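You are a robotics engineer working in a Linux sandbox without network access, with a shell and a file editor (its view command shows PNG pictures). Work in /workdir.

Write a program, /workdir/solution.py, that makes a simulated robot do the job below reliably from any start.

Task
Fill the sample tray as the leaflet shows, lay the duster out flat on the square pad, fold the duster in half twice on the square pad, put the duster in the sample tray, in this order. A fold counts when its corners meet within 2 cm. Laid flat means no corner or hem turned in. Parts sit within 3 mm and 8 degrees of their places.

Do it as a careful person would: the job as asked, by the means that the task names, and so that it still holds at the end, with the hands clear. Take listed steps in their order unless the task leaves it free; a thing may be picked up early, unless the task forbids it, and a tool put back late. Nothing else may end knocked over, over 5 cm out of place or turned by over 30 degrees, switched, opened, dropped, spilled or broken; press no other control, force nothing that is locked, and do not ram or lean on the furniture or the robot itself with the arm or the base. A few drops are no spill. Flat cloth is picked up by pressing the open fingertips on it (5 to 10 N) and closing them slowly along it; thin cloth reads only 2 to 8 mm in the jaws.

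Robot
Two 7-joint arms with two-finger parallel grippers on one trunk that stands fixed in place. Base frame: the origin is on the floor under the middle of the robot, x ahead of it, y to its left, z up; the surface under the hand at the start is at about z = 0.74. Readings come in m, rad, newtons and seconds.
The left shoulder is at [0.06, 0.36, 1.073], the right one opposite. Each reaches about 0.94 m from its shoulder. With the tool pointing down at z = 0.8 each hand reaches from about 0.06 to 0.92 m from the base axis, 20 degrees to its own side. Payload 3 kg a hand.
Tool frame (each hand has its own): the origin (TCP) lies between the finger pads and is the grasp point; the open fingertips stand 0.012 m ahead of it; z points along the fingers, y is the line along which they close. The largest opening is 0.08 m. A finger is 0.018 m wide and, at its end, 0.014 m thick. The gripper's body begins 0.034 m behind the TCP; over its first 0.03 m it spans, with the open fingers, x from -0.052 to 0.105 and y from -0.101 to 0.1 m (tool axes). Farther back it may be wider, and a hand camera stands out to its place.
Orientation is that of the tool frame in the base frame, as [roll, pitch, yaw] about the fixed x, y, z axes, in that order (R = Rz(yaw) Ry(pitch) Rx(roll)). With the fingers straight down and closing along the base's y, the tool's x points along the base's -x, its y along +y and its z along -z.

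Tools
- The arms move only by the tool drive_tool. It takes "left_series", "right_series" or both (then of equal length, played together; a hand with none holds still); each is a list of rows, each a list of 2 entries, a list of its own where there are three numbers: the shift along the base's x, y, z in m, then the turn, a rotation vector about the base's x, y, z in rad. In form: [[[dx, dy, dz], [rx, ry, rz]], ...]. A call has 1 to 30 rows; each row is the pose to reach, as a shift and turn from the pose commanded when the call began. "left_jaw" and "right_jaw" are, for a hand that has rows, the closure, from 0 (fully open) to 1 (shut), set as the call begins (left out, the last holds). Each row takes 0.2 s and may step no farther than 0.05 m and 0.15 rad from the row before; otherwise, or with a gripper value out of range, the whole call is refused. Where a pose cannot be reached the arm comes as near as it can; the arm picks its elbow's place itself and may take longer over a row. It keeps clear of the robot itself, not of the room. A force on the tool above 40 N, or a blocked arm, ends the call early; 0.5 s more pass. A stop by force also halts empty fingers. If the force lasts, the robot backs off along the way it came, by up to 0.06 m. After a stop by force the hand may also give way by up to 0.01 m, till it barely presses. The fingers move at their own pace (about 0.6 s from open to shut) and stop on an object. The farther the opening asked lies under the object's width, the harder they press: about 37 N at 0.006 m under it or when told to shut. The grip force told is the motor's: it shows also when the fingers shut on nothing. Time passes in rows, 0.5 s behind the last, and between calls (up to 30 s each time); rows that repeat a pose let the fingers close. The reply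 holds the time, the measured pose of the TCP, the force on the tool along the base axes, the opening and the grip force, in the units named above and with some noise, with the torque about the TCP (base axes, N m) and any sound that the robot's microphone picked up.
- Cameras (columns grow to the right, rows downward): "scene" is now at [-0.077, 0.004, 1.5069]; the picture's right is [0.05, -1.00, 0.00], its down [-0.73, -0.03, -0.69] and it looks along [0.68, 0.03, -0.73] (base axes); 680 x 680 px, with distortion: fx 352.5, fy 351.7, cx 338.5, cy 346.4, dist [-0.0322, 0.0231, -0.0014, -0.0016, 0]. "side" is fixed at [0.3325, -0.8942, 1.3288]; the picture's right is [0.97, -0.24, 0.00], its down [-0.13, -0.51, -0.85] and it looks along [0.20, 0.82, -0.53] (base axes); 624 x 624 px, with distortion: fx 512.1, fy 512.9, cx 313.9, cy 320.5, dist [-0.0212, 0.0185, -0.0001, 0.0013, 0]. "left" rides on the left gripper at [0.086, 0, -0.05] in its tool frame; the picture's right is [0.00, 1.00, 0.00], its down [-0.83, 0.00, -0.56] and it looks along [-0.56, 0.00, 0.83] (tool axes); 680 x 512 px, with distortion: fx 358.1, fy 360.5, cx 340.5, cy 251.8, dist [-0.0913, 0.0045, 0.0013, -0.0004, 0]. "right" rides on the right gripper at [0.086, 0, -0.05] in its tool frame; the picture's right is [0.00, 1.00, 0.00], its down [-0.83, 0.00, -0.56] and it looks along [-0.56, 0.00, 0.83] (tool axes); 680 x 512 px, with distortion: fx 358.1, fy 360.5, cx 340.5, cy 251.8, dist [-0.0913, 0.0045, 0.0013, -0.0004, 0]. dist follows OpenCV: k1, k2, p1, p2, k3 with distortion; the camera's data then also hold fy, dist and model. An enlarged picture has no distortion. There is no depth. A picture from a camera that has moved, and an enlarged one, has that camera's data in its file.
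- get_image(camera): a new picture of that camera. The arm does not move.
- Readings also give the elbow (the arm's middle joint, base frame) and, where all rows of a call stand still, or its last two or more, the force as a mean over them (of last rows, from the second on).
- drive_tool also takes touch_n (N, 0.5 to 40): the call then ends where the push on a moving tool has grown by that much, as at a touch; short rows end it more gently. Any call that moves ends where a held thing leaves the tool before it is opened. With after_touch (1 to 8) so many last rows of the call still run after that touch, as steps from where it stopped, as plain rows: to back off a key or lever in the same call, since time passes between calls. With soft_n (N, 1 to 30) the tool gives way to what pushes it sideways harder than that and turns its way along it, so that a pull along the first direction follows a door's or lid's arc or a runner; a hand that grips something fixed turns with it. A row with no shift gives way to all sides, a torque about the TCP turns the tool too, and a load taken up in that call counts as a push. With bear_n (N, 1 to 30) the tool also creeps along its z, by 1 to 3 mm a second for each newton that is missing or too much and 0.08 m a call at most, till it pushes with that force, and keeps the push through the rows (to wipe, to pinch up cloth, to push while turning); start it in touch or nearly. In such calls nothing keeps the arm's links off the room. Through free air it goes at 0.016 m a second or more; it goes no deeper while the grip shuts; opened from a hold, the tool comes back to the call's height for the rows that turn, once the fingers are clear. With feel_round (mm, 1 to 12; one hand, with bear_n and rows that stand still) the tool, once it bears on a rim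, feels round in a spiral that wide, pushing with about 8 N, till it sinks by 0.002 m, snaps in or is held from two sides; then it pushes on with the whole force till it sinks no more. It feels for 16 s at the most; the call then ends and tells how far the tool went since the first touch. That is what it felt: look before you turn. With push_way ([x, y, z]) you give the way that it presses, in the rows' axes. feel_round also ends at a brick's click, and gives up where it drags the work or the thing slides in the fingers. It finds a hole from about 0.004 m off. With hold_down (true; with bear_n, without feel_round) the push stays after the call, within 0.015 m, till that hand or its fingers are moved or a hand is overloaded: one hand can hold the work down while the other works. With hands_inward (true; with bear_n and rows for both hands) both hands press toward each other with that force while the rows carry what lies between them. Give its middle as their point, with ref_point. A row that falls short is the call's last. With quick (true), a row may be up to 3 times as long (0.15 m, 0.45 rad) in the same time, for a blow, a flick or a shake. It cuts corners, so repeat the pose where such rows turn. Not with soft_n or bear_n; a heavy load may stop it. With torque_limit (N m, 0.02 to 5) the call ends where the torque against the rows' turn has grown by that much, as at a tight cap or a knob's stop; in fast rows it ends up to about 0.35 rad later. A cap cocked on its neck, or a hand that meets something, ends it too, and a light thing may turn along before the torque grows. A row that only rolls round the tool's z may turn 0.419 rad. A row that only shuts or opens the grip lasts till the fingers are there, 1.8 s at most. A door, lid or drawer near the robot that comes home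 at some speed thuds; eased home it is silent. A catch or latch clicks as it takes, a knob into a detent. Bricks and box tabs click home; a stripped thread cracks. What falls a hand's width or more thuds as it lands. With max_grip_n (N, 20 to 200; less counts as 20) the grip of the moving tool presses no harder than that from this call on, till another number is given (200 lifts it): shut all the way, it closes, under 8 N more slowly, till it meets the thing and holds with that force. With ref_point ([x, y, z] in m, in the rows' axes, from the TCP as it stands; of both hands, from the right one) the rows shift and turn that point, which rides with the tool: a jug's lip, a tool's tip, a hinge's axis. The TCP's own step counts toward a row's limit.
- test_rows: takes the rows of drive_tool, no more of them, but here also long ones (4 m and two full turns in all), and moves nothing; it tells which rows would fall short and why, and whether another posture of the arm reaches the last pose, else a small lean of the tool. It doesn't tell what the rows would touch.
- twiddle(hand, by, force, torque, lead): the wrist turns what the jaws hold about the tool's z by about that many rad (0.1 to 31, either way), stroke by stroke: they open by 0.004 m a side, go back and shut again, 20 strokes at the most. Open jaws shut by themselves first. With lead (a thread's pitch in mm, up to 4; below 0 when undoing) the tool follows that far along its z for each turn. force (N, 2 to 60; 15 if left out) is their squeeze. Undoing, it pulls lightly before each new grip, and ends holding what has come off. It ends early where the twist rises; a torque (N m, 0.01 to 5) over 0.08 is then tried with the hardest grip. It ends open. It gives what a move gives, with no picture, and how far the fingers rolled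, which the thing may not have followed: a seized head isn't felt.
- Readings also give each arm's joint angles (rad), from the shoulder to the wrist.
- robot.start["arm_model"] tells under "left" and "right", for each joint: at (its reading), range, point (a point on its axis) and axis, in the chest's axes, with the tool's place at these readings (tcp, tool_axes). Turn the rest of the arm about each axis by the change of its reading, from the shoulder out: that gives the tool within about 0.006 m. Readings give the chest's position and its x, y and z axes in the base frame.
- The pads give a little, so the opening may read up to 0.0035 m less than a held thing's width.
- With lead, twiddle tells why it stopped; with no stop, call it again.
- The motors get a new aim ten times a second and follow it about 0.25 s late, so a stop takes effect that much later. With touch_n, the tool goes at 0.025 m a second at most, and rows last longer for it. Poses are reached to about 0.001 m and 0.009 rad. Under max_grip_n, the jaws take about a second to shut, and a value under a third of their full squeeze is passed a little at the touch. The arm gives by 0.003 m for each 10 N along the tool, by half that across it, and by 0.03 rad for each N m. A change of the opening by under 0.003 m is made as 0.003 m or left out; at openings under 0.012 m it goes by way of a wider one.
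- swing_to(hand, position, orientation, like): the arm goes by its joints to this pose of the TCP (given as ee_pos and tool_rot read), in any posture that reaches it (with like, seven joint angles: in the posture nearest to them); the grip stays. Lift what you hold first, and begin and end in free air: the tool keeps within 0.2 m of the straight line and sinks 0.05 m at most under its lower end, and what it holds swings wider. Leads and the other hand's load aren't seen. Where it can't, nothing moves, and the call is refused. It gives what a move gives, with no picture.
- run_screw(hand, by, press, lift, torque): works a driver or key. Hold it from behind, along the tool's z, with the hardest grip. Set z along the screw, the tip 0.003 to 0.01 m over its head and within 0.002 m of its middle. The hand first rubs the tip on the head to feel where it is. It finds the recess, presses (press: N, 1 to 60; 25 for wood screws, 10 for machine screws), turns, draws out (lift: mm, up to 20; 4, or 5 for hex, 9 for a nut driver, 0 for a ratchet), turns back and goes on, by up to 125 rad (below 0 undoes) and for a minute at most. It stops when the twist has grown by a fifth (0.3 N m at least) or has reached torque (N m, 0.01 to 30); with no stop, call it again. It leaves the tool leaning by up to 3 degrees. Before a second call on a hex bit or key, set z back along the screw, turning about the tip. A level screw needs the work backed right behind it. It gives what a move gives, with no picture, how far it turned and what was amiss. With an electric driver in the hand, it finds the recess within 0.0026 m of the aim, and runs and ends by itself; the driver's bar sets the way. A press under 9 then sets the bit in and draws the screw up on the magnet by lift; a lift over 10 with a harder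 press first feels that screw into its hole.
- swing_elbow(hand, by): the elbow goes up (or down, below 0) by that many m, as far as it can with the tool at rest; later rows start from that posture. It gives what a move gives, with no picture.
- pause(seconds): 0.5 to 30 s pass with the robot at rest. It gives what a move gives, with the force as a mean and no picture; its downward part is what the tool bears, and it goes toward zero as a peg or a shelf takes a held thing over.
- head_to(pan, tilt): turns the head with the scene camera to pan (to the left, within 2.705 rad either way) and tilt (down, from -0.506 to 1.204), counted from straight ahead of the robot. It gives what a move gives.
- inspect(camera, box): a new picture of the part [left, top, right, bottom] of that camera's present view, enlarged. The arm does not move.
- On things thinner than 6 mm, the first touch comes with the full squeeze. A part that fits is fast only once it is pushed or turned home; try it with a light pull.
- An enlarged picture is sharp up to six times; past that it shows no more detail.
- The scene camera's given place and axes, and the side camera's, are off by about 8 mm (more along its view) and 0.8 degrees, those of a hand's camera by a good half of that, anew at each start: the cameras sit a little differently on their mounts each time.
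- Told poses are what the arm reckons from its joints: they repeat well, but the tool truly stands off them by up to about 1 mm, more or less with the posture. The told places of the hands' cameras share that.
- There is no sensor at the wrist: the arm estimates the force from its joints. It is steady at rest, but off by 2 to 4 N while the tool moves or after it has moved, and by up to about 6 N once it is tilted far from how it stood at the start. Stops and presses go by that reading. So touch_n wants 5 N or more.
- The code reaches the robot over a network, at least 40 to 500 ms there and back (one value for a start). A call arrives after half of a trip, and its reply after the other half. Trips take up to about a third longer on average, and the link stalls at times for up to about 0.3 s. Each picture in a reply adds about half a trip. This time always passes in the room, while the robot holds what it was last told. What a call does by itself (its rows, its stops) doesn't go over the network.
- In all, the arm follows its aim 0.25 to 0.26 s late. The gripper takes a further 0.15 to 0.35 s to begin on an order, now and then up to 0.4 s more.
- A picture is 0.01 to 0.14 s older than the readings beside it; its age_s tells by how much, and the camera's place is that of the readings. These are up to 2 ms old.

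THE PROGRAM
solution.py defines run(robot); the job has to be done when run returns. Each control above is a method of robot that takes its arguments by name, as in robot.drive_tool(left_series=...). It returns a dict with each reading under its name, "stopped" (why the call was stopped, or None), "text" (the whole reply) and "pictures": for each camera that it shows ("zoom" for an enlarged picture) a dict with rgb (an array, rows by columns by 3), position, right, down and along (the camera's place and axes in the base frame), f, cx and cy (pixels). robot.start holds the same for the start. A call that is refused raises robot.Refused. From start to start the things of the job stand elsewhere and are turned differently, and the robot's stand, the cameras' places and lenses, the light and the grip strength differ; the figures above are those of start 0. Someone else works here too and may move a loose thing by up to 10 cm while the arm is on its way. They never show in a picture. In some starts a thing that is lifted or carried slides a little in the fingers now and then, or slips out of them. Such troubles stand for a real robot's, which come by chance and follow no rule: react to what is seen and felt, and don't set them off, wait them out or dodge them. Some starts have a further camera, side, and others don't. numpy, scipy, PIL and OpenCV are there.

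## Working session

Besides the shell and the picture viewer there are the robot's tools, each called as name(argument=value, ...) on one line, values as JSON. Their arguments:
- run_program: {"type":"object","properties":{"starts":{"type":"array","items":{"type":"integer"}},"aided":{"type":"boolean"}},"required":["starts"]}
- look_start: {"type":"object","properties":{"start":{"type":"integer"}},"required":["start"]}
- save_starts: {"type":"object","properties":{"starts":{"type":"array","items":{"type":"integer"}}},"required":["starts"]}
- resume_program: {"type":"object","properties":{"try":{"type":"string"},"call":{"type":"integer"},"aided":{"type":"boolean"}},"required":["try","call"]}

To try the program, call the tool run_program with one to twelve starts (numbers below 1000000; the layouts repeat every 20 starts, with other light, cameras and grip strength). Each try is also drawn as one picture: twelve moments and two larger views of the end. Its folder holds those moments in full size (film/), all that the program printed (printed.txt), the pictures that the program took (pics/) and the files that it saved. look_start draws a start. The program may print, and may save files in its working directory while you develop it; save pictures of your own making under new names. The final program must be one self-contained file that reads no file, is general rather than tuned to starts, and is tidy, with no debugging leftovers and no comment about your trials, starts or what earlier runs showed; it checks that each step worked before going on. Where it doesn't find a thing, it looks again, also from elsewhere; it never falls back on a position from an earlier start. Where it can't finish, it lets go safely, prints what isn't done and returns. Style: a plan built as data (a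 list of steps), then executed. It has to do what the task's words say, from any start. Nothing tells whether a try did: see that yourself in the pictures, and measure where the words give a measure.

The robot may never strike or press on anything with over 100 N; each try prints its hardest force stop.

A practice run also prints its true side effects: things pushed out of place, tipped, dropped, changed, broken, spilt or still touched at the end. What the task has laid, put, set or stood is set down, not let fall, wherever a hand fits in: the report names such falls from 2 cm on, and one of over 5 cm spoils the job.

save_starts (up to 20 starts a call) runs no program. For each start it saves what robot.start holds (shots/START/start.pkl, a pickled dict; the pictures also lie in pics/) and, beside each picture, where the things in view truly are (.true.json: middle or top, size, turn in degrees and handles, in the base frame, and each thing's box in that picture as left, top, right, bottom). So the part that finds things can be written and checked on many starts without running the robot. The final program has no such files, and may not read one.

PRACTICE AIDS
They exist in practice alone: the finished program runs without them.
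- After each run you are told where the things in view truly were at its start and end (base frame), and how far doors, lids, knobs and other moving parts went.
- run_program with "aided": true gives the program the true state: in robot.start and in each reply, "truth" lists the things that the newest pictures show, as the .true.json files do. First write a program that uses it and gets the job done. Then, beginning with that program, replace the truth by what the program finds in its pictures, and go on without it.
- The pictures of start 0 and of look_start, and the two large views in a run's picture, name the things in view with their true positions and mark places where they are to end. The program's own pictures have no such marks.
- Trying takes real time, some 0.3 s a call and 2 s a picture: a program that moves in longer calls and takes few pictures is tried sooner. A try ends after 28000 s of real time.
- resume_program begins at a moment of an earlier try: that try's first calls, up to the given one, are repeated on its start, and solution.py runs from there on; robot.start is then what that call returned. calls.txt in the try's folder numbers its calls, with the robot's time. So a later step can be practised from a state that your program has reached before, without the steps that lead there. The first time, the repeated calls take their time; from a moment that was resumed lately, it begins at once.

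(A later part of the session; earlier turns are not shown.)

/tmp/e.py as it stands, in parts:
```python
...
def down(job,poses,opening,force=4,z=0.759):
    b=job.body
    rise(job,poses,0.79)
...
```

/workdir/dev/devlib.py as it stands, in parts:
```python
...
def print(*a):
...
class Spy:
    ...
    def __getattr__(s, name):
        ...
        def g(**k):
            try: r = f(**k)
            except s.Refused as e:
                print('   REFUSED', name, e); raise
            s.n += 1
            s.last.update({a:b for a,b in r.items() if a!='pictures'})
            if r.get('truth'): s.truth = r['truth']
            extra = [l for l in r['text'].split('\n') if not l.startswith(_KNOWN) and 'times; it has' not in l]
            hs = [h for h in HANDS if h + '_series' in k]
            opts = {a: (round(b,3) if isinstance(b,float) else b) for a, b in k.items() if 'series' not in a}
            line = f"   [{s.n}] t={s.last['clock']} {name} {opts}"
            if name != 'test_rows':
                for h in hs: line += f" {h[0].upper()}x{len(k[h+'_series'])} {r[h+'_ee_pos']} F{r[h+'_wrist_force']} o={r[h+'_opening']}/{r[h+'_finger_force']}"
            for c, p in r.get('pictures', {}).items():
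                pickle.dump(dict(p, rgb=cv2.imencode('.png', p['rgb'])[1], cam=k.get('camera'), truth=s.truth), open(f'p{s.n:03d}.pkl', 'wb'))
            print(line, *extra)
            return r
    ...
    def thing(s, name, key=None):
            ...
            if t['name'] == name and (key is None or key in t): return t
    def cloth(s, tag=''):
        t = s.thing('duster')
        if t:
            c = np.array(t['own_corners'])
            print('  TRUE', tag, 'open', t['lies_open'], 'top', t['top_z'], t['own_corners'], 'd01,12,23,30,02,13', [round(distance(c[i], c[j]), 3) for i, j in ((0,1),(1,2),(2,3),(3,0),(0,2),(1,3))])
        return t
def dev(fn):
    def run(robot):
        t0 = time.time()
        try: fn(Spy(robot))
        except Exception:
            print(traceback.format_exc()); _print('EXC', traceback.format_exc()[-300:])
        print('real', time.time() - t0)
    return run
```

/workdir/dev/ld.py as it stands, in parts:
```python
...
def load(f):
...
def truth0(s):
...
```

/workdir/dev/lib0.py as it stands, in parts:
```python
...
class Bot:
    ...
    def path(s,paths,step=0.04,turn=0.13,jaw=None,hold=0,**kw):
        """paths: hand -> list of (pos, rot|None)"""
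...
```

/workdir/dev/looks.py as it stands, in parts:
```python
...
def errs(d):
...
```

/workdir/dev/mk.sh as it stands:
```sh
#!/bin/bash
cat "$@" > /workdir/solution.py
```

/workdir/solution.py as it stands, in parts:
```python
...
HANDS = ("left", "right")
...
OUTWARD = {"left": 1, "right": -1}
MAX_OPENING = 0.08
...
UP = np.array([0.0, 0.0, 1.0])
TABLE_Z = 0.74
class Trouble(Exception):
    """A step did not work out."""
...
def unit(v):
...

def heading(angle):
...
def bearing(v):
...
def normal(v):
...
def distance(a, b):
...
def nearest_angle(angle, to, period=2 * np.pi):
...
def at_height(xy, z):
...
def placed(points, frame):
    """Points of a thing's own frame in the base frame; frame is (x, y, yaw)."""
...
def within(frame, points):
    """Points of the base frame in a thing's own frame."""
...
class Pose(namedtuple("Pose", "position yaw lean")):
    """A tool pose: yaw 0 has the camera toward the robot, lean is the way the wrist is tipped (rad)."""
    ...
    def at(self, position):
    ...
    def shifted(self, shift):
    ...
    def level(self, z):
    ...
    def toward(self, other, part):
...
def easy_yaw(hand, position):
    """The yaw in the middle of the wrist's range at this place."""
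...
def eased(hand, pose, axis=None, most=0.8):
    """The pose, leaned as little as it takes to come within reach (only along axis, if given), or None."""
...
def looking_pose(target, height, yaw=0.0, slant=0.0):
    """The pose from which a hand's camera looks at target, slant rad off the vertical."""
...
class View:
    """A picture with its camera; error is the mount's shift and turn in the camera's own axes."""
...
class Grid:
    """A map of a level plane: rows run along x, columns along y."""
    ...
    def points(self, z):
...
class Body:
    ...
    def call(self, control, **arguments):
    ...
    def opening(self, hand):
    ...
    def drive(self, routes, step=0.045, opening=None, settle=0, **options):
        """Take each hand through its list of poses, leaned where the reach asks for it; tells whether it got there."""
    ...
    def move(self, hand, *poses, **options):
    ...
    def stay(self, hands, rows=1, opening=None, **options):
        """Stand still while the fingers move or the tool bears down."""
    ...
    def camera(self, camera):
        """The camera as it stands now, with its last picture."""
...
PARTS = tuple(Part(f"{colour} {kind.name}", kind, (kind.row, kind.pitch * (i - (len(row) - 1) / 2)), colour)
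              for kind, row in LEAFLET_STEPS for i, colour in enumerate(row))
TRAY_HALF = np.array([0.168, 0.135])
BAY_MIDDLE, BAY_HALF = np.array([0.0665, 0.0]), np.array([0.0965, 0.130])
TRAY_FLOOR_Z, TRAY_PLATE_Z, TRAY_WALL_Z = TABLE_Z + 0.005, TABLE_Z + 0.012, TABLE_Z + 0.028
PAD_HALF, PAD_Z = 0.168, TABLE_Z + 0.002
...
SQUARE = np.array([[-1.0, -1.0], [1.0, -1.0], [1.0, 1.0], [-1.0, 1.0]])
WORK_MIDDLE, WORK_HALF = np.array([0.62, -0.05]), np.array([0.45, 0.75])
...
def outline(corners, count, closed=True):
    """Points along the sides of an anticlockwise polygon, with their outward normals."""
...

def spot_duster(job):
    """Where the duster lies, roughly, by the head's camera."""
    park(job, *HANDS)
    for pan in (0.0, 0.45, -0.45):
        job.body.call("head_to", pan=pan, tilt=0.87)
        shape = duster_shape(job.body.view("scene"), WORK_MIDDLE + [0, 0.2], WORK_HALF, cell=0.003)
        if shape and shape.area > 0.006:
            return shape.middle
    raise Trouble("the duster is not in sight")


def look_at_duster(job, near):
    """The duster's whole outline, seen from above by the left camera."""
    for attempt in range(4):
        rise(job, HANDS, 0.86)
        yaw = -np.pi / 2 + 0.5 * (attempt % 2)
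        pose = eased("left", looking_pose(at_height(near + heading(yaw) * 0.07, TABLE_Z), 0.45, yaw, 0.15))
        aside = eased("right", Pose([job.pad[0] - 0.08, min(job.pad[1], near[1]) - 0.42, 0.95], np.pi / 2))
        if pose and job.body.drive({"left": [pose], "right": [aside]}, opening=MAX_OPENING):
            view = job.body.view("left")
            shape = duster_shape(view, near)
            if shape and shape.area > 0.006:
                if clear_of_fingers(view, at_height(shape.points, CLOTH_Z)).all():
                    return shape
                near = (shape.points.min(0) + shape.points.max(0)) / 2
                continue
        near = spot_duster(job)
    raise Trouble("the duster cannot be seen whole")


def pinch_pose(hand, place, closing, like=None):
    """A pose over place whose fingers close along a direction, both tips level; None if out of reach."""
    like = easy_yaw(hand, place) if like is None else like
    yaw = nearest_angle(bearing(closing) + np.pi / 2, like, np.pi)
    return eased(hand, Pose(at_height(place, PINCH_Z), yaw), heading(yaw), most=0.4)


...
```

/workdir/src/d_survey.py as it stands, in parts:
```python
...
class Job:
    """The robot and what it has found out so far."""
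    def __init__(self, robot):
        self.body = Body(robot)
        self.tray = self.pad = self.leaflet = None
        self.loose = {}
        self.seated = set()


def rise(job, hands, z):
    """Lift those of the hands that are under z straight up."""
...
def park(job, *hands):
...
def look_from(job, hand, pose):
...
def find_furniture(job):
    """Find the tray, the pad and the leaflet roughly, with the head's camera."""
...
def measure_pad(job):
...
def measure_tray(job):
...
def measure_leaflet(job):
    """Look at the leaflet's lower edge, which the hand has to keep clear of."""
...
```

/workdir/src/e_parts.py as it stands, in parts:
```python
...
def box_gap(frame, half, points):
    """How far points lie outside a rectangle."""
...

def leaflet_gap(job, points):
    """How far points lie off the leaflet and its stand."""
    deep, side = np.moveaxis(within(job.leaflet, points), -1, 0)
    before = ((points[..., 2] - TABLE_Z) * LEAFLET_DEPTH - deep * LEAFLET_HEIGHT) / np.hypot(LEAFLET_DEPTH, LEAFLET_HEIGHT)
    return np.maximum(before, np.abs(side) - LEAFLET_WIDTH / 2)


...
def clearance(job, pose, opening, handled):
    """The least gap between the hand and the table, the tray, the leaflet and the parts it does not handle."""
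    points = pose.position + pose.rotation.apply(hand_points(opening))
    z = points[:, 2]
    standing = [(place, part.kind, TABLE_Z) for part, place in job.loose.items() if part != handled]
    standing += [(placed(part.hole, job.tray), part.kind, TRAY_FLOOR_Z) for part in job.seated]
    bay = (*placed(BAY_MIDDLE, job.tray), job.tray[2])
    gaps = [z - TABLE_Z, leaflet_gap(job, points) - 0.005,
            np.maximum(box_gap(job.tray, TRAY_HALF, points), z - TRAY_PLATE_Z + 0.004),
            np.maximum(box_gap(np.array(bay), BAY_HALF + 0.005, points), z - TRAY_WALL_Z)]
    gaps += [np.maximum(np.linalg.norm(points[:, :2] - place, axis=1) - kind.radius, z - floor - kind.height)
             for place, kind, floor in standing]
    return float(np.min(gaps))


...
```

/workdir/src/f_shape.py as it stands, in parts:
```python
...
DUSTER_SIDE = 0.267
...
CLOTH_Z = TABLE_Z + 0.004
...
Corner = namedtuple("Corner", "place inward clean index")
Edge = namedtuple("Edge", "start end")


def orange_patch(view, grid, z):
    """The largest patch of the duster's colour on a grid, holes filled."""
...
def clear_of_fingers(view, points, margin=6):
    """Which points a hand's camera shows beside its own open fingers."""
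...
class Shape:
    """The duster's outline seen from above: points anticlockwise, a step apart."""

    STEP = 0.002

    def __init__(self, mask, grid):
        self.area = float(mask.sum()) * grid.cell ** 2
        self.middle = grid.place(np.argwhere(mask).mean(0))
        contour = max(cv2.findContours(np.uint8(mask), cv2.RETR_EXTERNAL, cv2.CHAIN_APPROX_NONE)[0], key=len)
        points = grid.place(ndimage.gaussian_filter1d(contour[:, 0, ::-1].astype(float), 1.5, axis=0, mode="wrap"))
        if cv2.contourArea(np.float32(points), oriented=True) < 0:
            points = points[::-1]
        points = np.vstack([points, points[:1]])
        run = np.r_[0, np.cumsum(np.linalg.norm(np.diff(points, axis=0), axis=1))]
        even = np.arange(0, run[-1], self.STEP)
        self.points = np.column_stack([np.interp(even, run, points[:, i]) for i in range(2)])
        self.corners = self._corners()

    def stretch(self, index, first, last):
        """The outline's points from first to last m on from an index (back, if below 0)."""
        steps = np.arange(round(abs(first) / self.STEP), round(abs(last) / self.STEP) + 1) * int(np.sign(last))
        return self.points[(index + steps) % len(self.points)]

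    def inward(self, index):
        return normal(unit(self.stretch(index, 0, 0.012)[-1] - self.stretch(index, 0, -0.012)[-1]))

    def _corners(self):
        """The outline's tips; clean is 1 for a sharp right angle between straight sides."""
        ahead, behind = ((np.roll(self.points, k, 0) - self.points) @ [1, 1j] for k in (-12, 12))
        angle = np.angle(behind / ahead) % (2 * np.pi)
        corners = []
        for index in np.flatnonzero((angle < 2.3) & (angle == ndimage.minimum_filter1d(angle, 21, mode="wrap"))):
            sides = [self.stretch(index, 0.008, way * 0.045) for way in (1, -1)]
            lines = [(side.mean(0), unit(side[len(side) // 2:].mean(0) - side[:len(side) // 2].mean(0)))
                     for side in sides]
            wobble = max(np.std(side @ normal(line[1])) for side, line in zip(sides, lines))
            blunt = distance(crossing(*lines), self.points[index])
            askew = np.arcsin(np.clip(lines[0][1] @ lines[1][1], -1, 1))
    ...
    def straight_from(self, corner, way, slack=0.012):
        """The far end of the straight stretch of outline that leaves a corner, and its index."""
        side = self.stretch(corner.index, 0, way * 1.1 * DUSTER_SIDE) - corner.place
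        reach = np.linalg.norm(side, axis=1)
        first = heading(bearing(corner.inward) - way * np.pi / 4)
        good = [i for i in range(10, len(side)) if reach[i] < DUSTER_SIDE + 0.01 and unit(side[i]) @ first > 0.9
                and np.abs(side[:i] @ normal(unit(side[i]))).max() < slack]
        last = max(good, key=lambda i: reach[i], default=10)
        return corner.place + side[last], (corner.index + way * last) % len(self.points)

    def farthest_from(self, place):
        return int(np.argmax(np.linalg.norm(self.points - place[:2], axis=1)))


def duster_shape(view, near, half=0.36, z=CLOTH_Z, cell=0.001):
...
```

View /workdir/view/a.png

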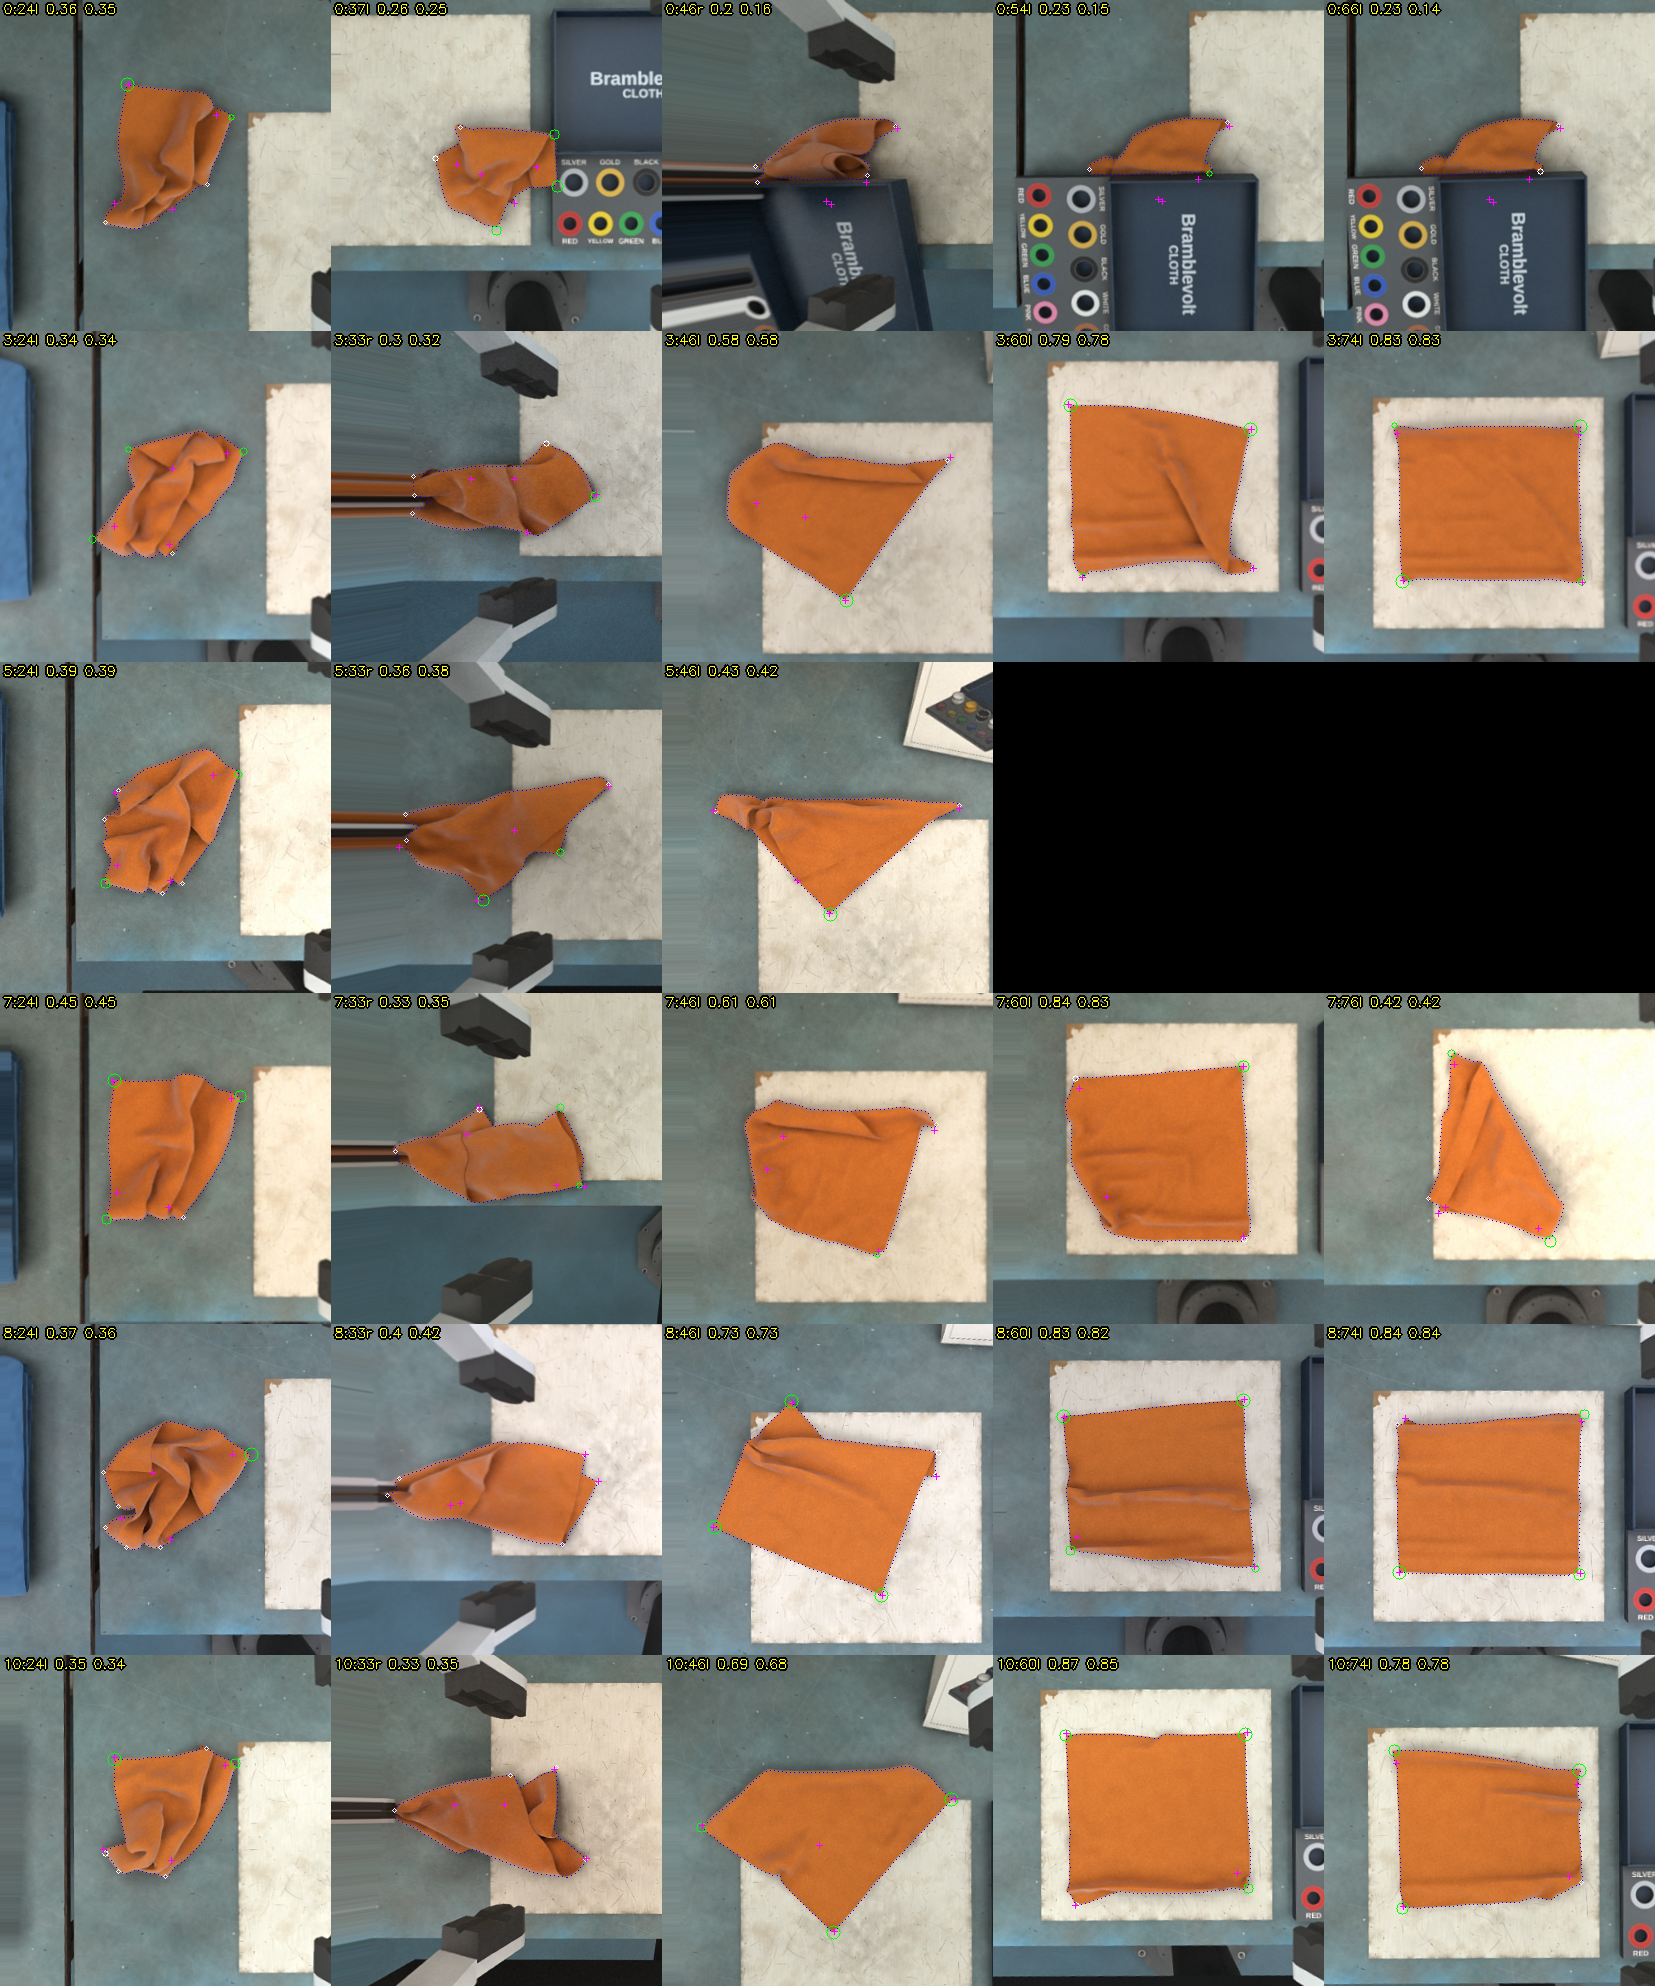

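```bash
cd /workdir; python - <<'E'
p='src/f_shape.py'; s=open(p).read()
s=s.replace('''        self.corners = self._corners()
''','''        self.corners = self._corners()
        self.frame, self.half = self._rectangle()
        self.tips = [self._tip(placed(way, (0, 0, self.frame[2]))) for way in SQUARE]
        self.sides = np.array([distance(self.tips[i].place, self.tips[(i + 1) % 4].place) for i in range(4)])

    def _rectangle(self):
        """The frame and the half sizes of the smallest rectangle round the outline."""
        middle, _, degrees = cv2.minAreaRect(np.float32(self.points))
        frame = np.array([*middle, nearest_angle(np.radians(degrees), 0, np.pi / 2)])
        return frame, np.abs(within(frame, self.points)).max(0)

    def _tip(self, way):
        """The corner that lies farthest out in a direction."""
        index = int(np.argmax(self.points @ way))
        near = [corner for corner in self.corners if distance(corner.place, self.points[index]) < 0.008]
        return near[0] if near else Corner(self.points[index], -unit(way), 0.0, index)

    def depth(self, place):
        """How far a place lies inside the outline."""
        return cv2.pointPolygonTest(np.float32(self.points * 1000), (place[0] * 1000, place[1] * 1000), True) / 1000
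''')
s=s.replace('''    """The duster's outline seen from above: points anticlockwise, a step apart."""
''','''    """The duster's outline seen from above: points anticlockwise, a step apart.

    The tips are in the order near right, far right, far left, near left; the sides right, far, left, near.
    """
''')
s=s.replace('Edge = namedtuple("Edge", "start end")\n','')
s=s.replace('''        self.area = float(mask.sum()) * grid.cell ** 2
''','''        self.spread = float(mask.sum()) * (grid.cell / DUSTER_SIDE) ** 2
''')
s=s.rstrip('\n')+'''


def spot_duster(job):
    """Where the duster lies, roughly, by the head's camera."""
    park(job, *HANDS)
    for pan in (0.0, 0.45, -0.45):
        job.body.call("head_to", pan=pan, tilt=0.87)
        shape = duster_shape(job.body.view("scene"), WORK_MIDDLE + [0, 0.2], WORK_HALF, cell=0.003)
        if shape and shape.spread > 0.08:
            return shape.middle
    raise Trouble("the duster is not in sight")


def look_at_duster(job, near):
    """The duster's whole outline, seen from above by the left camera."""
    for attempt in range(5):
        rise(job, HANDS, TABLE_Z + 0.08)
        yaw = -np.pi / 2 + 0.5 * (attempt % 2)
        pose = looking_pose(at_height(near + heading(yaw) * 0.07, TABLE_Z), 0.45, yaw, 0.15)
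        aside = Pose([max(job.pad[0] - 0.08, 0.42), min(job.pad[1], near[1]) - 0.42, 0.95], np.pi / 2)
        if job.body.drive({"left": [pose], "right": [aside]}, opening=MAX_OPENING):
            view = job.body.view("left")
            shape = duster_shape(view, near)
            if shape and shape.spread > 0.08:
                if clear_of_fingers(view, at_height(shape.points, CLOTH_Z)).all():
                    job.duster = shape
                    job.body.robot.seen(shape)
                    return shape
                near = shape.frame[:2]
                continue
        near = spot_duster(job)
    raise Trouble("the duster cannot be seen whole")


'''
open(p,'w').write(s)
p='src/d_survey.py'; s=open(p).read()
s=s.replace("self.tray = self.pad = self.leaflet = None","self.tray = self.pad = self.leaflet = self.duster = None")
open(p,'w').write(s)
E
cat > src/g_cloth.py <<'E'
# ---------------------------------------------------------------- handling the duster

PRESS_Z = TABLE_Z + 0.020
HOVER_Z = TABLE_Z + 0.060
X, Y = np.eye(2)

# inset: from the cloth's edge to the middle between the fingers; least: the opening that shows a good hold.
Pinch = namedtuple("Pinch", "opening inset force least")
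HEAP_PINCH = Pinch(opening=0.035, inset=0.014, force=9, least=0.0008)
EDGE_PINCH = Pinch(opening=0.032, inset=0.009, force=7, least=0.0008)
FINE_PINCH = Pinch(opening=0.028, inset=0.007, force=7, least=0.0008)
DOUBLE_PINCH = Pinch(opening=0.034, inset=0.010, force=20, least=0.003)
PACKET_PINCH = Pinch(opening=0.042, inset=0.014, force=25, least=0.0025)


def home(job):
    """The frame in which the duster is to lie: on the pad, a little toward where both hands work best."""
    return np.array([*placed((np.clip(0.55 - job.pad[0], -0.012, 0.012), 0.0), job.pad), job.pad[2]])


def workable(job, hand, pose, opening):
    """The pose, tilted into reach with the fingertips level; None if it is out of reach or close to other things."""
    pose = eased(hand, pose, heading(pose.yaw), most=0.4)
    apart = pose and box_gap(job.tray, TRAY_HALF, pose.position) > 0.025 + opening / 2
    return pose if apart and clearance(job, pose, opening, None) > 0 else None


def one_hand(hand, place, closing, like=None):
    """A pose at place whose fingers close along a direction."""
    like = easy_yaw(hand, place) if like is None else like
    return Pose(at_height(place, PRESS_Z), nearest_angle(bearing(closing) + np.pi / 2, like, np.pi))


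def in_line(middle, along, span, z=PRESS_Z, lean=0.0):
    """Poses for both hands, back to back and span apart along a direction that runs from the right to the left one."""
    yaw = nearest_angle(bearing(along), np.pi / 2)
    return {hand: Pose(at_height(middle + along * OUTWARD[hand] * span / 2, z),
                       yaw - np.pi * (hand == "left"), along * OUTWARD[hand] * lean) for hand in HANDS}


def by_hand(stations):
    return {hand: [station[hand] for station in stations] for hand in stations[0]}


def hand_span(job):
    return distance(*(job.body.pose(hand).position for hand in HANDS))


def holds(job, hand, least=0.0008):
    return least < job.body.opening(hand) < 0.02


def come_down(job, poses, opening):
    """Bring the fingertips down to just over the cloth."""
    rise(job, poses, HOVER_Z)
    if not (job.body.drive({hand: [pose.level(HOVER_Z)] for hand, pose in poses.items()}, opening=opening)
            and job.body.drive({hand: [pose] for hand, pose in poses.items()}, step=0.02)):
        raise Trouble("the hands cannot get down to the duster")


def press(job, poses, opening, force):
    come_down(job, poses, opening)
    job.body.stay(poses, 4, bear_n=force)


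def pinch(job, poses, how):
    """Press the open fingertips on the cloth and close them along it."""
    body, poses = job.body, {hand: workable(job, hand, pose, how.opening) for hand, pose in poses.items()}
    if not all(poses.values()):
        raise Trouble("the duster cannot be pinched where it lies")
    press(job, poses, how.opening, how.force)
    body.stay(poses, 2, opening=0.0, bear_n=how.force)
    body.drive({hand: [body.pose(hand).shifted(UP * 0.012)] for hand in poses}, step=0.006, opening=0.0)
    if not all(holds(job, hand, how.least) for hand in poses):
        raise Trouble("the pinch did not take the cloth")


def carry(job, stations, step=0.03, settle=0):
    """Move the hands that hold the cloth."""
    if not job.body.drive(by_hand(stations), step=step, settle=settle):
        raise Trouble("the duster slipped or the hands were stopped")
    if not all(holds(job, hand) for hand in stations[0]):
        raise Trouble("the duster slipped")


def drag(job, stations, force=4):
    """Move the hands that press on the cloth."""
    body = job.body
    routes = {hand: [pose.level(body.pose(hand).position[2]) for pose in poses] for hand, poses in by_hand(stations).items()}
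    body.drive(routes, step=0.015, bear_n=force)
    rise(job, routes, HOVER_Z)


def let_go(job, hands, opening=0.035):
    job.body.stay(hands, 2, opening=opening)
    rise(job, hands, HOVER_Z)


def lay_aside(job):
    """After a mishap: lower what is still held onto the table, away from the tray, and let go."""
    holding = [hand for hand in HANDS if holds(job, hand)]
    routes = {hand: [job.body.pose(hand)] for hand in holding}
    if len(holding) == 1 and routes[holding[0]][0].position[2] > HOVER_Z:
        pose = routes[holding[0]][0]
        routes[holding[0]] = [pose.at(at_height(job.pad + [0, 0.03, 0], pose.position[2]))]
    if holding:
        job.body.drive({hand: poses + [poses[-1].level(min(poses[-1].position[2], TABLE_Z + 0.04))]
                        for hand, poses in routes.items()}, step=0.03)
        let_go(job, holding)
    rise(job, HANDS, HOVER_Z)


# ---------------------------------------------------------------- opening the duster out

def lift_and_trail(job, shape):
    """Hang the duster from the left hand and lay it down in a trail, whose tip is a corner."""
    corner = max(shape.corners, key=lambda c: c.clean, default=None)
    options = []
    if corner and corner.clean > 0.3:
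        way = max((1, -1), key=lambda way: distance(shape.straight_from(corner, way, 0.006), corner.place))
        along = np.clip(distance(shape.straight_from(corner, way, 0.006), corner.place) - 0.015, 0.015, 0.09)
        options.append(int(corner.index + way * along / shape.STEP) % len(shape.points))
    options += list(np.argsort(-np.linalg.norm(shape.points - shape.middle, axis=1))[::10])
    poses = (one_hand("left", shape.points[i] + shape.inward(i) * HEAP_PINCH.inset, shape.inward(i)) for i in options)
    pose = next((pose for pose in poses if workable(job, "left", pose, HEAP_PINCH.opening)), None)
    if pose is None:
        raise Trouble("the duster is out of reach")
    pinch(job, {"left": pose}, HEAP_PINCH)
    x, y = np.clip(job.pad[0] - 0.05, 0.43, 0.52), job.pad[1]
    yaw = nearest_angle(-np.pi / 2, pose.yaw)
    carry(job, [{"left": station} for station in (
        Pose(at_height((pose.position[:2] + shape.middle) / 2, TABLE_Z + 0.21), pose.yaw),
        Pose(at_height(shape.middle, TABLE_Z + 0.41), pose.yaw), Pose([x, y - 0.07, TABLE_Z + 0.41], yaw))],
        step=0.04, settle=3)
    carry(job, [{"left": Pose([x, y + aside, TABLE_Z + high], yaw)}
                for aside, high in ((-0.05, 0.37), (0.25, 0.07), (0.31, 0.045))])


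def spread_across(job):
    """Take the trail's tip too, stretch the duster between the hands and lay it down toward the back."""
    held = job.body.pose("left").position[:2]
    view = look_from(job, "right", looking_pose(at_height(held - [0, 0.27], TABLE_Z), 0.30, np.pi / 2, 0.35))
    shape = duster_shape(view, held - [0, 0.2], 0.25)
    if shape is None:
        raise Trouble("the duster's trail is not in sight")
    tip = shape.points[np.argmax(np.linalg.norm(shape.points - held, axis=1))]
    inward = unit(shape.points[np.linalg.norm(shape.points - tip, axis=1) < 0.04].mean(0) - tip)
    pose = one_hand("right", tip + inward * 0.02, normal(inward), np.pi / 2)
    pinch(job, {"right": pose}, HEAP_PINCH)
    start = np.array([max(job.pad[0] - 0.21, 0.34), job.pad[1] + 0.03])
    span = max(distance(held, pose.position[:2]) - 0.02, 0.16)
    carry(job, [{hand: job.body.pose(hand).level(TABLE_Z + 0.13) for hand in HANDS},
                in_line(start, Y, span, TABLE_Z + 0.28)])
    job.body.drive(by_hand([in_line(start, Y, 0.40, TABLE_Z + 0.28)]), step=0.005, touch_n=5)
    span = hand_span(job) - 0.008
    carry(job, [in_line(start + X * ahead, Y, span, TABLE_Z + high)
                for ahead, high in ((0.0, 0.27), (0.24, 0.04), (0.28, 0.03))])
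    let_go(job, HANDS)
    return start + X * 0.17


def best_edge(job, shape):
    """Poses for pinching the longest straight edge that starts at a clean corner, and its inward way; or None."""
    options = []
    for corner, way, turn in product((corner for corner in shape.corners if corner.clean > 0.25), (1, -1), (1, -1)):
        end = shape.straight_from(corner, way)
        length, along = distance(end, corner.place), unit(end - corner.place)
        inward = normal(along) * way
        partner = max((c.clean for c in shape.corners if distance(c.place, end) < 0.02), default=0)
        poses = in_line((corner.place + end) / 2 + inward * EDGE_PINCH.inset, along * turn, length - 0.028)
        if length > 0.17 + 0.07 * abs(along[0]) ** 4 and along[1] * turn > -0.15 and \
                all(workable(job, hand, pose, EDGE_PINCH.opening) for hand, pose in poses.items()):
            options.append((length + 0.1 * (corner.clean + partner) + 0.03 * along[1] * turn, poses, inward))
    return max(options, key=lambda option: option[0])[1:] if options else None


def lay_out(job, poses, inward):
    """Lift the duster by an edge and draw it down onto the pad, the free edge first."""
    pinch(job, poses, EDGE_PINCH)
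    right, left = (poses[hand].position[:2] for hand in ("right", "left"))
    along, span, goal = unit(left - right), distance(left, right), home(job)[:2]
    back = X * np.sign(inward @ -normal(along))
    start = np.maximum(goal + back * 0.19, [0.32, -np.inf])
    carry(job, [in_line((left + right) / 2 + inward * 0.08, along, span, TABLE_Z + 0.18),
                in_line(start, Y, span, TABLE_Z + 0.30)], settle=2)
    carry(job, [in_line(start, Y, span, TABLE_Z + 0.28), in_line(goal - back * 0.075, Y, span, TABLE_Z + 0.045),
                in_line(goal - back * 0.12, Y, span, TABLE_Z + 0.026), in_line(goal - back * 0.118, Y, span)])
    let_go(job, HANDS, EDGE_PINCH.opening)


# ---------------------------------------------------------------- smoothing the duster

def inside(shape, spot, depth=0.016):
    """A spot of the shape's frame, drawn toward the middle till it lies on the cloth."""
    return next((spot * part for part in np.arange(1, 0.3, -0.03)
                 if shape.depth(placed(spot * part, shape.frame)) > depth), spot * 0.3)


def comb(job, shape, goal):
    """Draw the duster forward or back by its two leading corners, which unrolls what is turned under behind."""
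    way = np.sign(goal[0] - shape.frame[0]) or 1.0
    short = DUSTER_SIDE / 2 - shape.half
    spots = {hand: inside(shape, (shape.half - 0.024) * [way, OUTWARD[hand]]) for hand in HANDS}
    starts = {hand: Pose(at_height(placed(spot, shape.frame), PRESS_Z), -OUTWARD[hand] * np.pi / 2 + shape.frame[2])
              for hand, spot in spots.items()}
    wider = np.clip(short[1], 0.0, 0.010) + 0.001
    ends = {hand: Pose(at_height(placed(spot + [way * short[0], OUTWARD[hand] * wider], goal), PRESS_Z),
                       -OUTWARD[hand] * np.pi / 2 + goal[2]) for hand, spot in spots.items()}
    if min(box_gap(job.tray, TRAY_HALF, pose.position) for pose in starts.values()) < 0.03:
        raise Trouble("the duster lies too close to the tray")
    press(job, starts, 0.0, 4)
    drag(job, [ends])


def draw_sideways(job, shape, goal):
    """Draw the duster left or right by its leading edge."""
    way = np.sign(goal[1] - shape.frame[1]) or 1.0
    spot = Y * way * (shape.half[1] - 0.03)
    start = Pose(at_height(placed(spot, shape.frame), PRESS_Z), shape.frame[2] - np.pi / 2)
    end = Pose(at_height(placed(Y * way * (DUSTER_SIDE / 2 - 0.03), goal), PRESS_Z), goal[2] - np.pi / 2)
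    if box_gap(job.tray, TRAY_HALF, start.position) < 0.03:
        raise Trouble("the duster lies too close to the tray")
    press(job, {"left": start}, MAX_OPENING, 5)
    drag(job, [{"left": end}], 5)


def brush(job, shape, axis):
    """Sweep the fingertips outward over two opposite edges, just above the cloth, which turns hems out."""
    for way, share in product((1, -1), (1, -1)):
        out = placed(axis * way, (0, 0, shape.frame[2]))
        edge = placed(axis * way * shape.half + normal(axis) * share * (shape.half @ np.abs(normal(axis)) - 0.062), shape.frame)
        start, end = (one_hand("left", edge + out * ahead, normal(out), -0.8) for ahead in (-0.06, 0.03))
        end = eased("left", end, heading(end.yaw), 0.4)
        if end and clearance(job, end, MAX_OPENING, None) > 0.002:
            start = end.at(start.position)
            job.body.move("left", start.level(HOVER_Z), opening=MAX_OPENING)
            job.body.move("left", start, end, end.level(HOVER_Z), step=0.02)


def comb_lengthwise(job, shape):
    comb(job, shape, home(job) + [0.07 if job.pad[0] < 0.57 else -0.065, 0, 0])


def comb_sideways(job, shape):
    draw_sideways(job, shape, home(job) + [0, 0.07, 0])


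def brush_lengthwise(job, shape):
    brush(job, shape, X)


def brush_sideways(job, shape):
    brush(job, shape, Y)


def is_flat(shape):
    return shape.spread > 0.955 and shape.sides.min() > DUSTER_SIDE - 0.011 and min(tip.clean for tip in shape.tips) > 0.3


def is_squarish(shape):
    return shape.spread > 0.74 and shape.spread * DUSTER_SIDE ** 2 > 0.86 * 4 * shape.half.prod()


def on_pad(job, shape):
    return box_gap(job.pad, PAD_HALF, shape.points).max() < 0


def next_smoothing(job, shape, done):
    """The smoothing move that this shape calls for, the least tried one first."""
    short = shape.sides < DUSTER_SIDE - 0.009
    lengthwise, sideways = short[[0, 2]].any(), short[[1, 3]].any()
    moves = [move for move, wanted in ((comb_lengthwise, lengthwise), (comb_sideways, sideways),
                                       (brush_lengthwise, lengthwise), (brush_sideways, sideways))
             if wanted or not short.any()]
    return min(moves, key=done.count)


def lay_flat(job):
    """Open the duster out and smooth it till it lies flat on the pad."""
    near, smoothed, layings = spot_duster(job), [], 0
    for _ in range(24):
        shape = look_at_duster(job, near)
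        near, off = job.pad[:2], shape.frame - home(job)
        if is_flat(shape) and on_pad(job, shape) and np.all(np.abs(off) < [0.022, 0.022, 0.15]):
            return
        try:
            if is_squarish(shape) and abs(off[1]) > max(abs(off[0]), 0.03):
                draw_sideways(job, shape, home(job))
            elif is_squarish(shape) and (is_flat(shape) or abs(off[0]) > 0.04):
                comb(job, shape, home(job))
            elif is_squarish(shape) and len(smoothed) < 5:
                smoothed.append(next_smoothing(job, shape, smoothed))
                print('  DO', smoothed[-1].__name__)
                smoothed[-1](job, shape)
            elif layings < 3 and (edge := best_edge(job, shape)):
                smoothed, layings = [], layings + 1
                print('  DO lay')
                lay_out(job, *edge)
            else:
                smoothed, layings = [], 0
                print('  DO trail')
                lift_and_trail(job, shape)
                near = spread_across(job)
        except Trouble as trouble:
            print("Laying the duster out:", trouble)
            lay_aside(job)
    raise Trouble("it will not lie flat")


E
cat > src/h_fold.py <<'E'
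# ---------------------------------------------------------------- folding the duster

# margin: from a corner to the pinch, along the edge; lean: outward; dip: of the outer finger; z: where the hands open.
Fold = namedtuple("Fold", "pinch margin lean dip z")
FIRST_FOLD = Fold(FINE_PINCH, margin=0.012, lean=0.0, dip=0.0, z=TABLE_Z + 0.023)
SECOND_FOLD = Fold(DOUBLE_PINCH, margin=0.009, lean=0.25, dip=0.03, z=TABLE_Z + 0.028)
STRIP = np.array([DUSTER_SIDE / 2, DUSTER_SIDE])
PACKET = np.array([DUSTER_SIDE / 2, DUSTER_SIDE / 2])


def measures(shape, size, slack=0.013):
    """Whether the outline is that of neatly stacked layers of this length and width."""
    over = 2 * shape.half - size
    return over.max() < slack and over.min() > -0.012 and shape.spread * DUSTER_SIDE ** 2 > 0.9 * size.prod()


def arc(start, end, height, parts):
    """Stations along an arch from one pair of poses to another."""
    return [{hand: start[hand].toward(end[hand], (part + (1 - np.cos(np.pi * part)) / 2) / 2)
             .shifted(UP * height * np.sin(np.pi * part)) for hand in HANDS} for part in parts]


def corner_ahead(job, hand, expected, way):
    """The duster's corner that lies near an expected place and points this way, as a hand's camera shows it."""
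    grid = Grid(expected, 0.04, 0.001)
    cloth = grid.place(np.argwhere(orange_patch(job.body.view(hand), grid, CLOTH_Z)))
    corner = cloth[np.argmax(cloth @ way)] if len(cloth) else None
    if corner is None or distance(corner, expected) > 0.033:
        raise Trouble("the far corners are not where they were")
    print('  AHEAD', hand, (corner - expected) * 1000)
    return corner


def pat(job, corners, way, lean):
    """Stroke outward onto both corners and press them down."""
    across, span = unit(corners[1] - corners[0]), distance(*corners) - 0.024
    stations = [in_line(np.mean(corners, 0) - way * back, across, span, PRESS_Z + high, lean)
                for back, high in ((0.045, 0.04), (0.045, 0.011), (0.02, 0.005), (0.012, 0.001))]
    job.body.drive(by_hand(stations[:1]), opening=0.0)
    job.body.drive(by_hand(stations[1:]), step=0.012)
    job.body.stay(HANDS, 4, bear_n=8)
    rise(job, HANDS, HOVER_Z)


def fold_over(job, shape, fold):
    """Carry the near edge over onto the far one."""
    near, far = (np.array([shape.tips[i].place for i in pair]) for pair in ((0, 3), (1, 2)))
    across, span = unit(near[1] - near[0]), distance(*near) - 2 * fold.margin
    ahead, flap = -normal(across), fold.pinch.inset + fold.pinch.opening / 2 - 0.001
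    poses = in_line(near.mean(0) + ahead * fold.pinch.inset, across, span, lean=fold.lean)
    pinch(job, {hand: Pose(pose.position, pose.yaw, pose.lean - ahead * fold.dip) for hand, pose in poses.items()},
          fold.pinch)

    def landing(corners):
        return in_line(corners.mean(0) - ahead * flap, unit(corners[1] - corners[0]), span, fold.z, fold.lean)

    start, far = {hand: job.body.pose(hand) for hand in HANDS}, far - ahead * 0.008
    carry(job, arc(start, landing(far), 0.072, np.arange(1, 8) / 10), step=0.045, settle=1)
    far = np.array([corner_ahead(job, hand, corner, ahead + across * OUTWARD[hand])
                    for hand, corner in zip(("right", "left"), far)])
    carry(job, arc(start, landing(far), 0.072, (0.8, 0.9, 1.0)), settle=1)
    let_go(job, HANDS, fold.pinch.opening + 0.004)
    job.body.robot.cloth('released')
    pat(job, far, ahead, fold.lean)


def fold_once(job):
    fold_over(job, job.duster, FIRST_FOLD)
    if not measures(look_at_duster(job, job.pad[:2]), STRIP):
        raise Trouble("the corners do not meet")


def turn_strip(job):
    """Slide the folded duster round by a quarter turn, so that it can be folded away from the robot again."""
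    shape, goal = job.duster, home(job) + [0.0, -0.005, -np.pi / 2]
    span, frames = 2 * shape.half[1] - 0.04, np.linspace(shape.frame, goal, 17)
    stations = [in_line(frame[:2], heading(frame[2] + np.pi / 2), span + 0.003 * min(1, i / 4))
                for i, frame in enumerate(frames)]
    press(job, stations[0], MAX_OPENING, 4)
    drag(job, stations[1:])
    shape = look_at_duster(job, job.pad[:2])
    if not (measures(shape, STRIP[::-1]) and on_pad(job, shape)):
        raise Trouble("the fold came apart")


def fold_twice(job):
    for _ in range(3):
        try:
            fold_over(job, job.duster, SECOND_FOLD)
        except Trouble as trouble:
            print("Second fold:", trouble)
            lay_aside(job)
        if not measures(look_at_duster(job, job.pad[:2]), STRIP[::-1]):
            break
    if not (measures(job.duster, PACKET, 0.017) and on_pad(job, job.duster)):
        raise Trouble("the corners do not meet")


def turn_packet(job):
    """Slide the packet round till its last fold faces the tray."""
    frame = job.duster.frame
    goal = placed((np.clip(within(job.pad, placed(BAY_MIDDLE, job.tray))[0], -0.07, 0.07), -0.06), job.pad)
    press(job, {"left": Pose(at_height(frame, PRESS_Z + 0.003), frame[2] - np.pi / 2)}, MAX_OPENING, 5)
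    drag(job, [{"left": Pose(at_height(goal, PRESS_Z), job.tray[2])}], 5)
    if not measures(look_at_duster(job, goal), PACKET, 0.017):
        raise Trouble("the folds came apart")


def stow(job):
    """Take the packet by its fold, draw it over the tray's wall and lay it in the bay."""
    shape = job.duster
    place = placed((0.0, PACKET_PINCH.inset - shape.half[1]), shape.frame)
    pinch(job, {"right": Pose(at_height(place, PRESS_Z), shape.frame[2], -Y * 0.04)}, PACKET_PINCH)
    stations = [Pose(at_height(place - Y * 0.02, TABLE_Z + 0.065), shape.frame[2])]
    stations += [Pose(at_height(placed(BAY_MIDDLE + Y * aside, job.tray), TABLE_Z + high), job.tray[2])
                 for aside, high in ((0.10, 0.07), (0.03, 0.07), (-0.06, 0.035), (-0.065, 0.027))]
    carry(job, [{"right": station} for station in stations], step=0.02)
    let_go(job, ["right"], 0.04)
    bay = placed(BAY_MIDDLE, job.tray)
    shape = duster_shape(look_from(job, "right", looking_pose(at_height(bay, TABLE_Z), 0.3, 0.0, 0.15)), bay, 0.25,
                         TRAY_FLOOR_Z + 0.005)
    job.body.robot.seen(shape)
    if not (shape and measures(shape, PACKET, 0.02) and box_gap(bay_frame(job), BAY_HALF, shape.points).max() < 0):
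        raise Trouble("it does not lie folded in the bay")


E
python - <<'E'
p='/workdir/src/f_shape.py'; s=open(p).read()
s=s.replace('''that leaves a corner, and its index."""''','''that leaves a corner."""''').replace('''        last = max(good, key=lambda i: reach[i], default=10)
        return corner.place + side[last], (corner.index + way * last) % len(self.points)

    def farthest_from(self, place):
        return int(np.argmax(np.linalg.norm(self.points - place[:2], axis=1)))
''','''        return corner.place + side[max(good, key=lambda i: reach[i], default=10)]
''')
open(p,'w').write(s)
p='/workdir/src/e_parts.py'; s=open(p).read()
s=s.replace("    bay = (*placed(BAY_MIDDLE, job.tray), job.tray[2])\n","").replace("box_gap(np.array(bay), BAY_HALF","box_gap(bay_frame(job), BAY_HALF")
s=s.replace("def leaflet_gap(","def bay_frame(job):\n    return np.array([*placed(BAY_MIDDLE, job.tray), job.tray[2]])\n\n\ndef leaflet_gap(")
open(p,'w').write(s)
p='/workdir/dev/devlib.py'; s=open(p).read()
a=s.index('    def cloth('); b=s.index('def dev(fn)')
s=s[:a]+'''    def cloth(s, tag=''):
        t = s.thing('duster')
        if t:
            c = np.array(t['own_corners'])
            print('  TRUE', tag, 'open', t['lies_open'], 'top', t['top_z'], 'z', [int(round((q[2]-0.74)*1000)) for q in c], 'd', [int(round(1000*distance(c[i], c[j]))) for i, j in ((0,1),(1,2),(2,3),(3,0),(0,2),(1,3))], t['own_corners'])
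        return t
    def seen(s, shape):
        if shape: print(f'  SHAPE [{s.n}] t={s.last["clock"]:.0f} {shape.spread:.3f}', 'size', (shape.half*2000).round().astype(int), 'sides', (shape.sides*1000).round().astype(int), 'clean', [round(t.clean, 1) for t in shape.tips], shape.frame.round(3))
        s.cloth()
'''+s[b:]
s=s.replace("extra = [l for l in r['text'].split('\\n') if not l.startswith(_KNOWN) and 'times; it has' not in l]","extra = [l.split('; the commanded')[0] for l in r['text'].split('\\n') if not l.startswith(_KNOWN) and 'times; it has' not in l and 'stops so far' not in l]")
open(p,'w').write(s)
E
cat > dev/e10.py <<'E'
@dev
def run(robot):
    job=Job(robot); b=job.body
    find_furniture(job); measure_tray(job); measure_leaflet(job); measure_pad(job)
    print('frames',job.tray,job.pad,job.leaflet,b.camera_error)
    for step in (lay_flat,fold_once,turn_strip,fold_twice,turn_packet,stow):
        print('STEP',step.__name__,robot.n)
        try: step(job)
        except Trouble as t:
            print('TROUBLE',step.__name__,t); lay_aside(job)
            if step is lay_flat or job.duster.spread>0.62 or job.duster.spread<0.2: break
    park(job,*HANDS)
E
dev/mk.sh src/*.py dev/devlib.py dev/e10.py; python -c "import solution"; python -m pyflakes solution.py 2>&1 | head
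cd dev; python - <<'E'
from looks import *
class J: pass
for s in (3,5,7,8,10):
    d=f'/workdir/runs/007_start{s}'; E=errs(d); T=truth0(s); job=J(); job.tray=np.array([*T['sample tray']['centre'][:2],0]); job.pad=np.array([*T['square pad']['top'][:2],0]); job.leaflet=job.tray+[0.25,0,0]; job.loose={}; job.seated=set(PARTS)
    for n in (46,60,74):
        if not os.path.exists(f'{d}/p{n:03d}.pkl'): continue
        sh=duster_shape(View(load(f'{d}/p{n:03d}.pkl'),E['left']),job.pad[:2]); e=best_edge(job,sh)
        print(s,n,round(sh.spread,2),is_squarish(sh),sh.sides.round(3),e and ([p.position[:2].round(3).tolist() for p in e[0].values()],e[1].round(1)),inside(sh,sh.half-0.024))
E
```

```text
python3.13: No module named pyflakes
3 46 0.58 False [0.252 0.252 0.123 0.214] ([[0.526, 0.122], [0.707, -0.009]], array([0.6, 0.8])) [0.0321 0.0293]
3 60 0.78 False [0.202 0.265 0.248 0.247] ([[0.692, 0.197], [0.662, -0.036]], array([-1. ,  0.1])) [0.0999 0.1077]
3 74 0.83 True [0.225 0.272 0.226 0.261] ([[0.718, 0.2], [0.714, -0.045]], array([-1.,  0.])) [0.0906 0.1127]
5 46 0.42 False [0.    0.347 0.022 0.354] ([[0.497, 0.234], [0.638, 0.067]], array([0.8, 0.6])) [0.042  0.1072]
7 46 0.61 False [0.2   0.262 0.129 0.204] ([[0.619, 0.267], [0.566, 0.126]], array([ 0.9, -0.4])) [0.0503 0.0636]
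7 60 0.83 True [0.252 0.245 0.223 0.203] ([[0.72, 0.27], [0.746, 0.049]], array([-1. , -0.1])) [0.1    0.1034]
7 74 0.42 False [0.282 0.046 0.244 0.157] None [0.1025 0.0687]
8 46 0.73 False [0.225 0.227 0.214 0.262] ([[0.612, 0.278], [0.515, 0.064]], array([ 0.9, -0.4])) [0.0715 0.0924]
8 60 0.82 True [0.245 0.264 0.194 0.27 ] ([[0.67, 0.21], [0.7, -0.024]], array([-1. , -0.1])) [0.0977 0.1095]
8 74 0.84 True [0.233 0.271 0.215 0.263] ([[0.523, 0.193], [0.51, -0.042]], array([ 1. , -0.1])) [0.0823 0.0983]
10 46 0.68 False [0.259 0.267 0.131 0.246] ([[0.442, 0.158], [0.619, 0.008]], array([0.6, 0.8])) [0.0342 0.0293]
10 60 0.85 True [0.224 0.261 0.248 0.251] ([[0.542, 0.245], [0.534, 0.011]], array([-1.,  0.])) [0.1004 0.1092]
10 74 0.78 True [0.164 0.271 0.229 0.263] ([[0.572, 0.245], [0.544, 0.001]], array([-1. ,  0.1])) [0.0911 0.1113]
```

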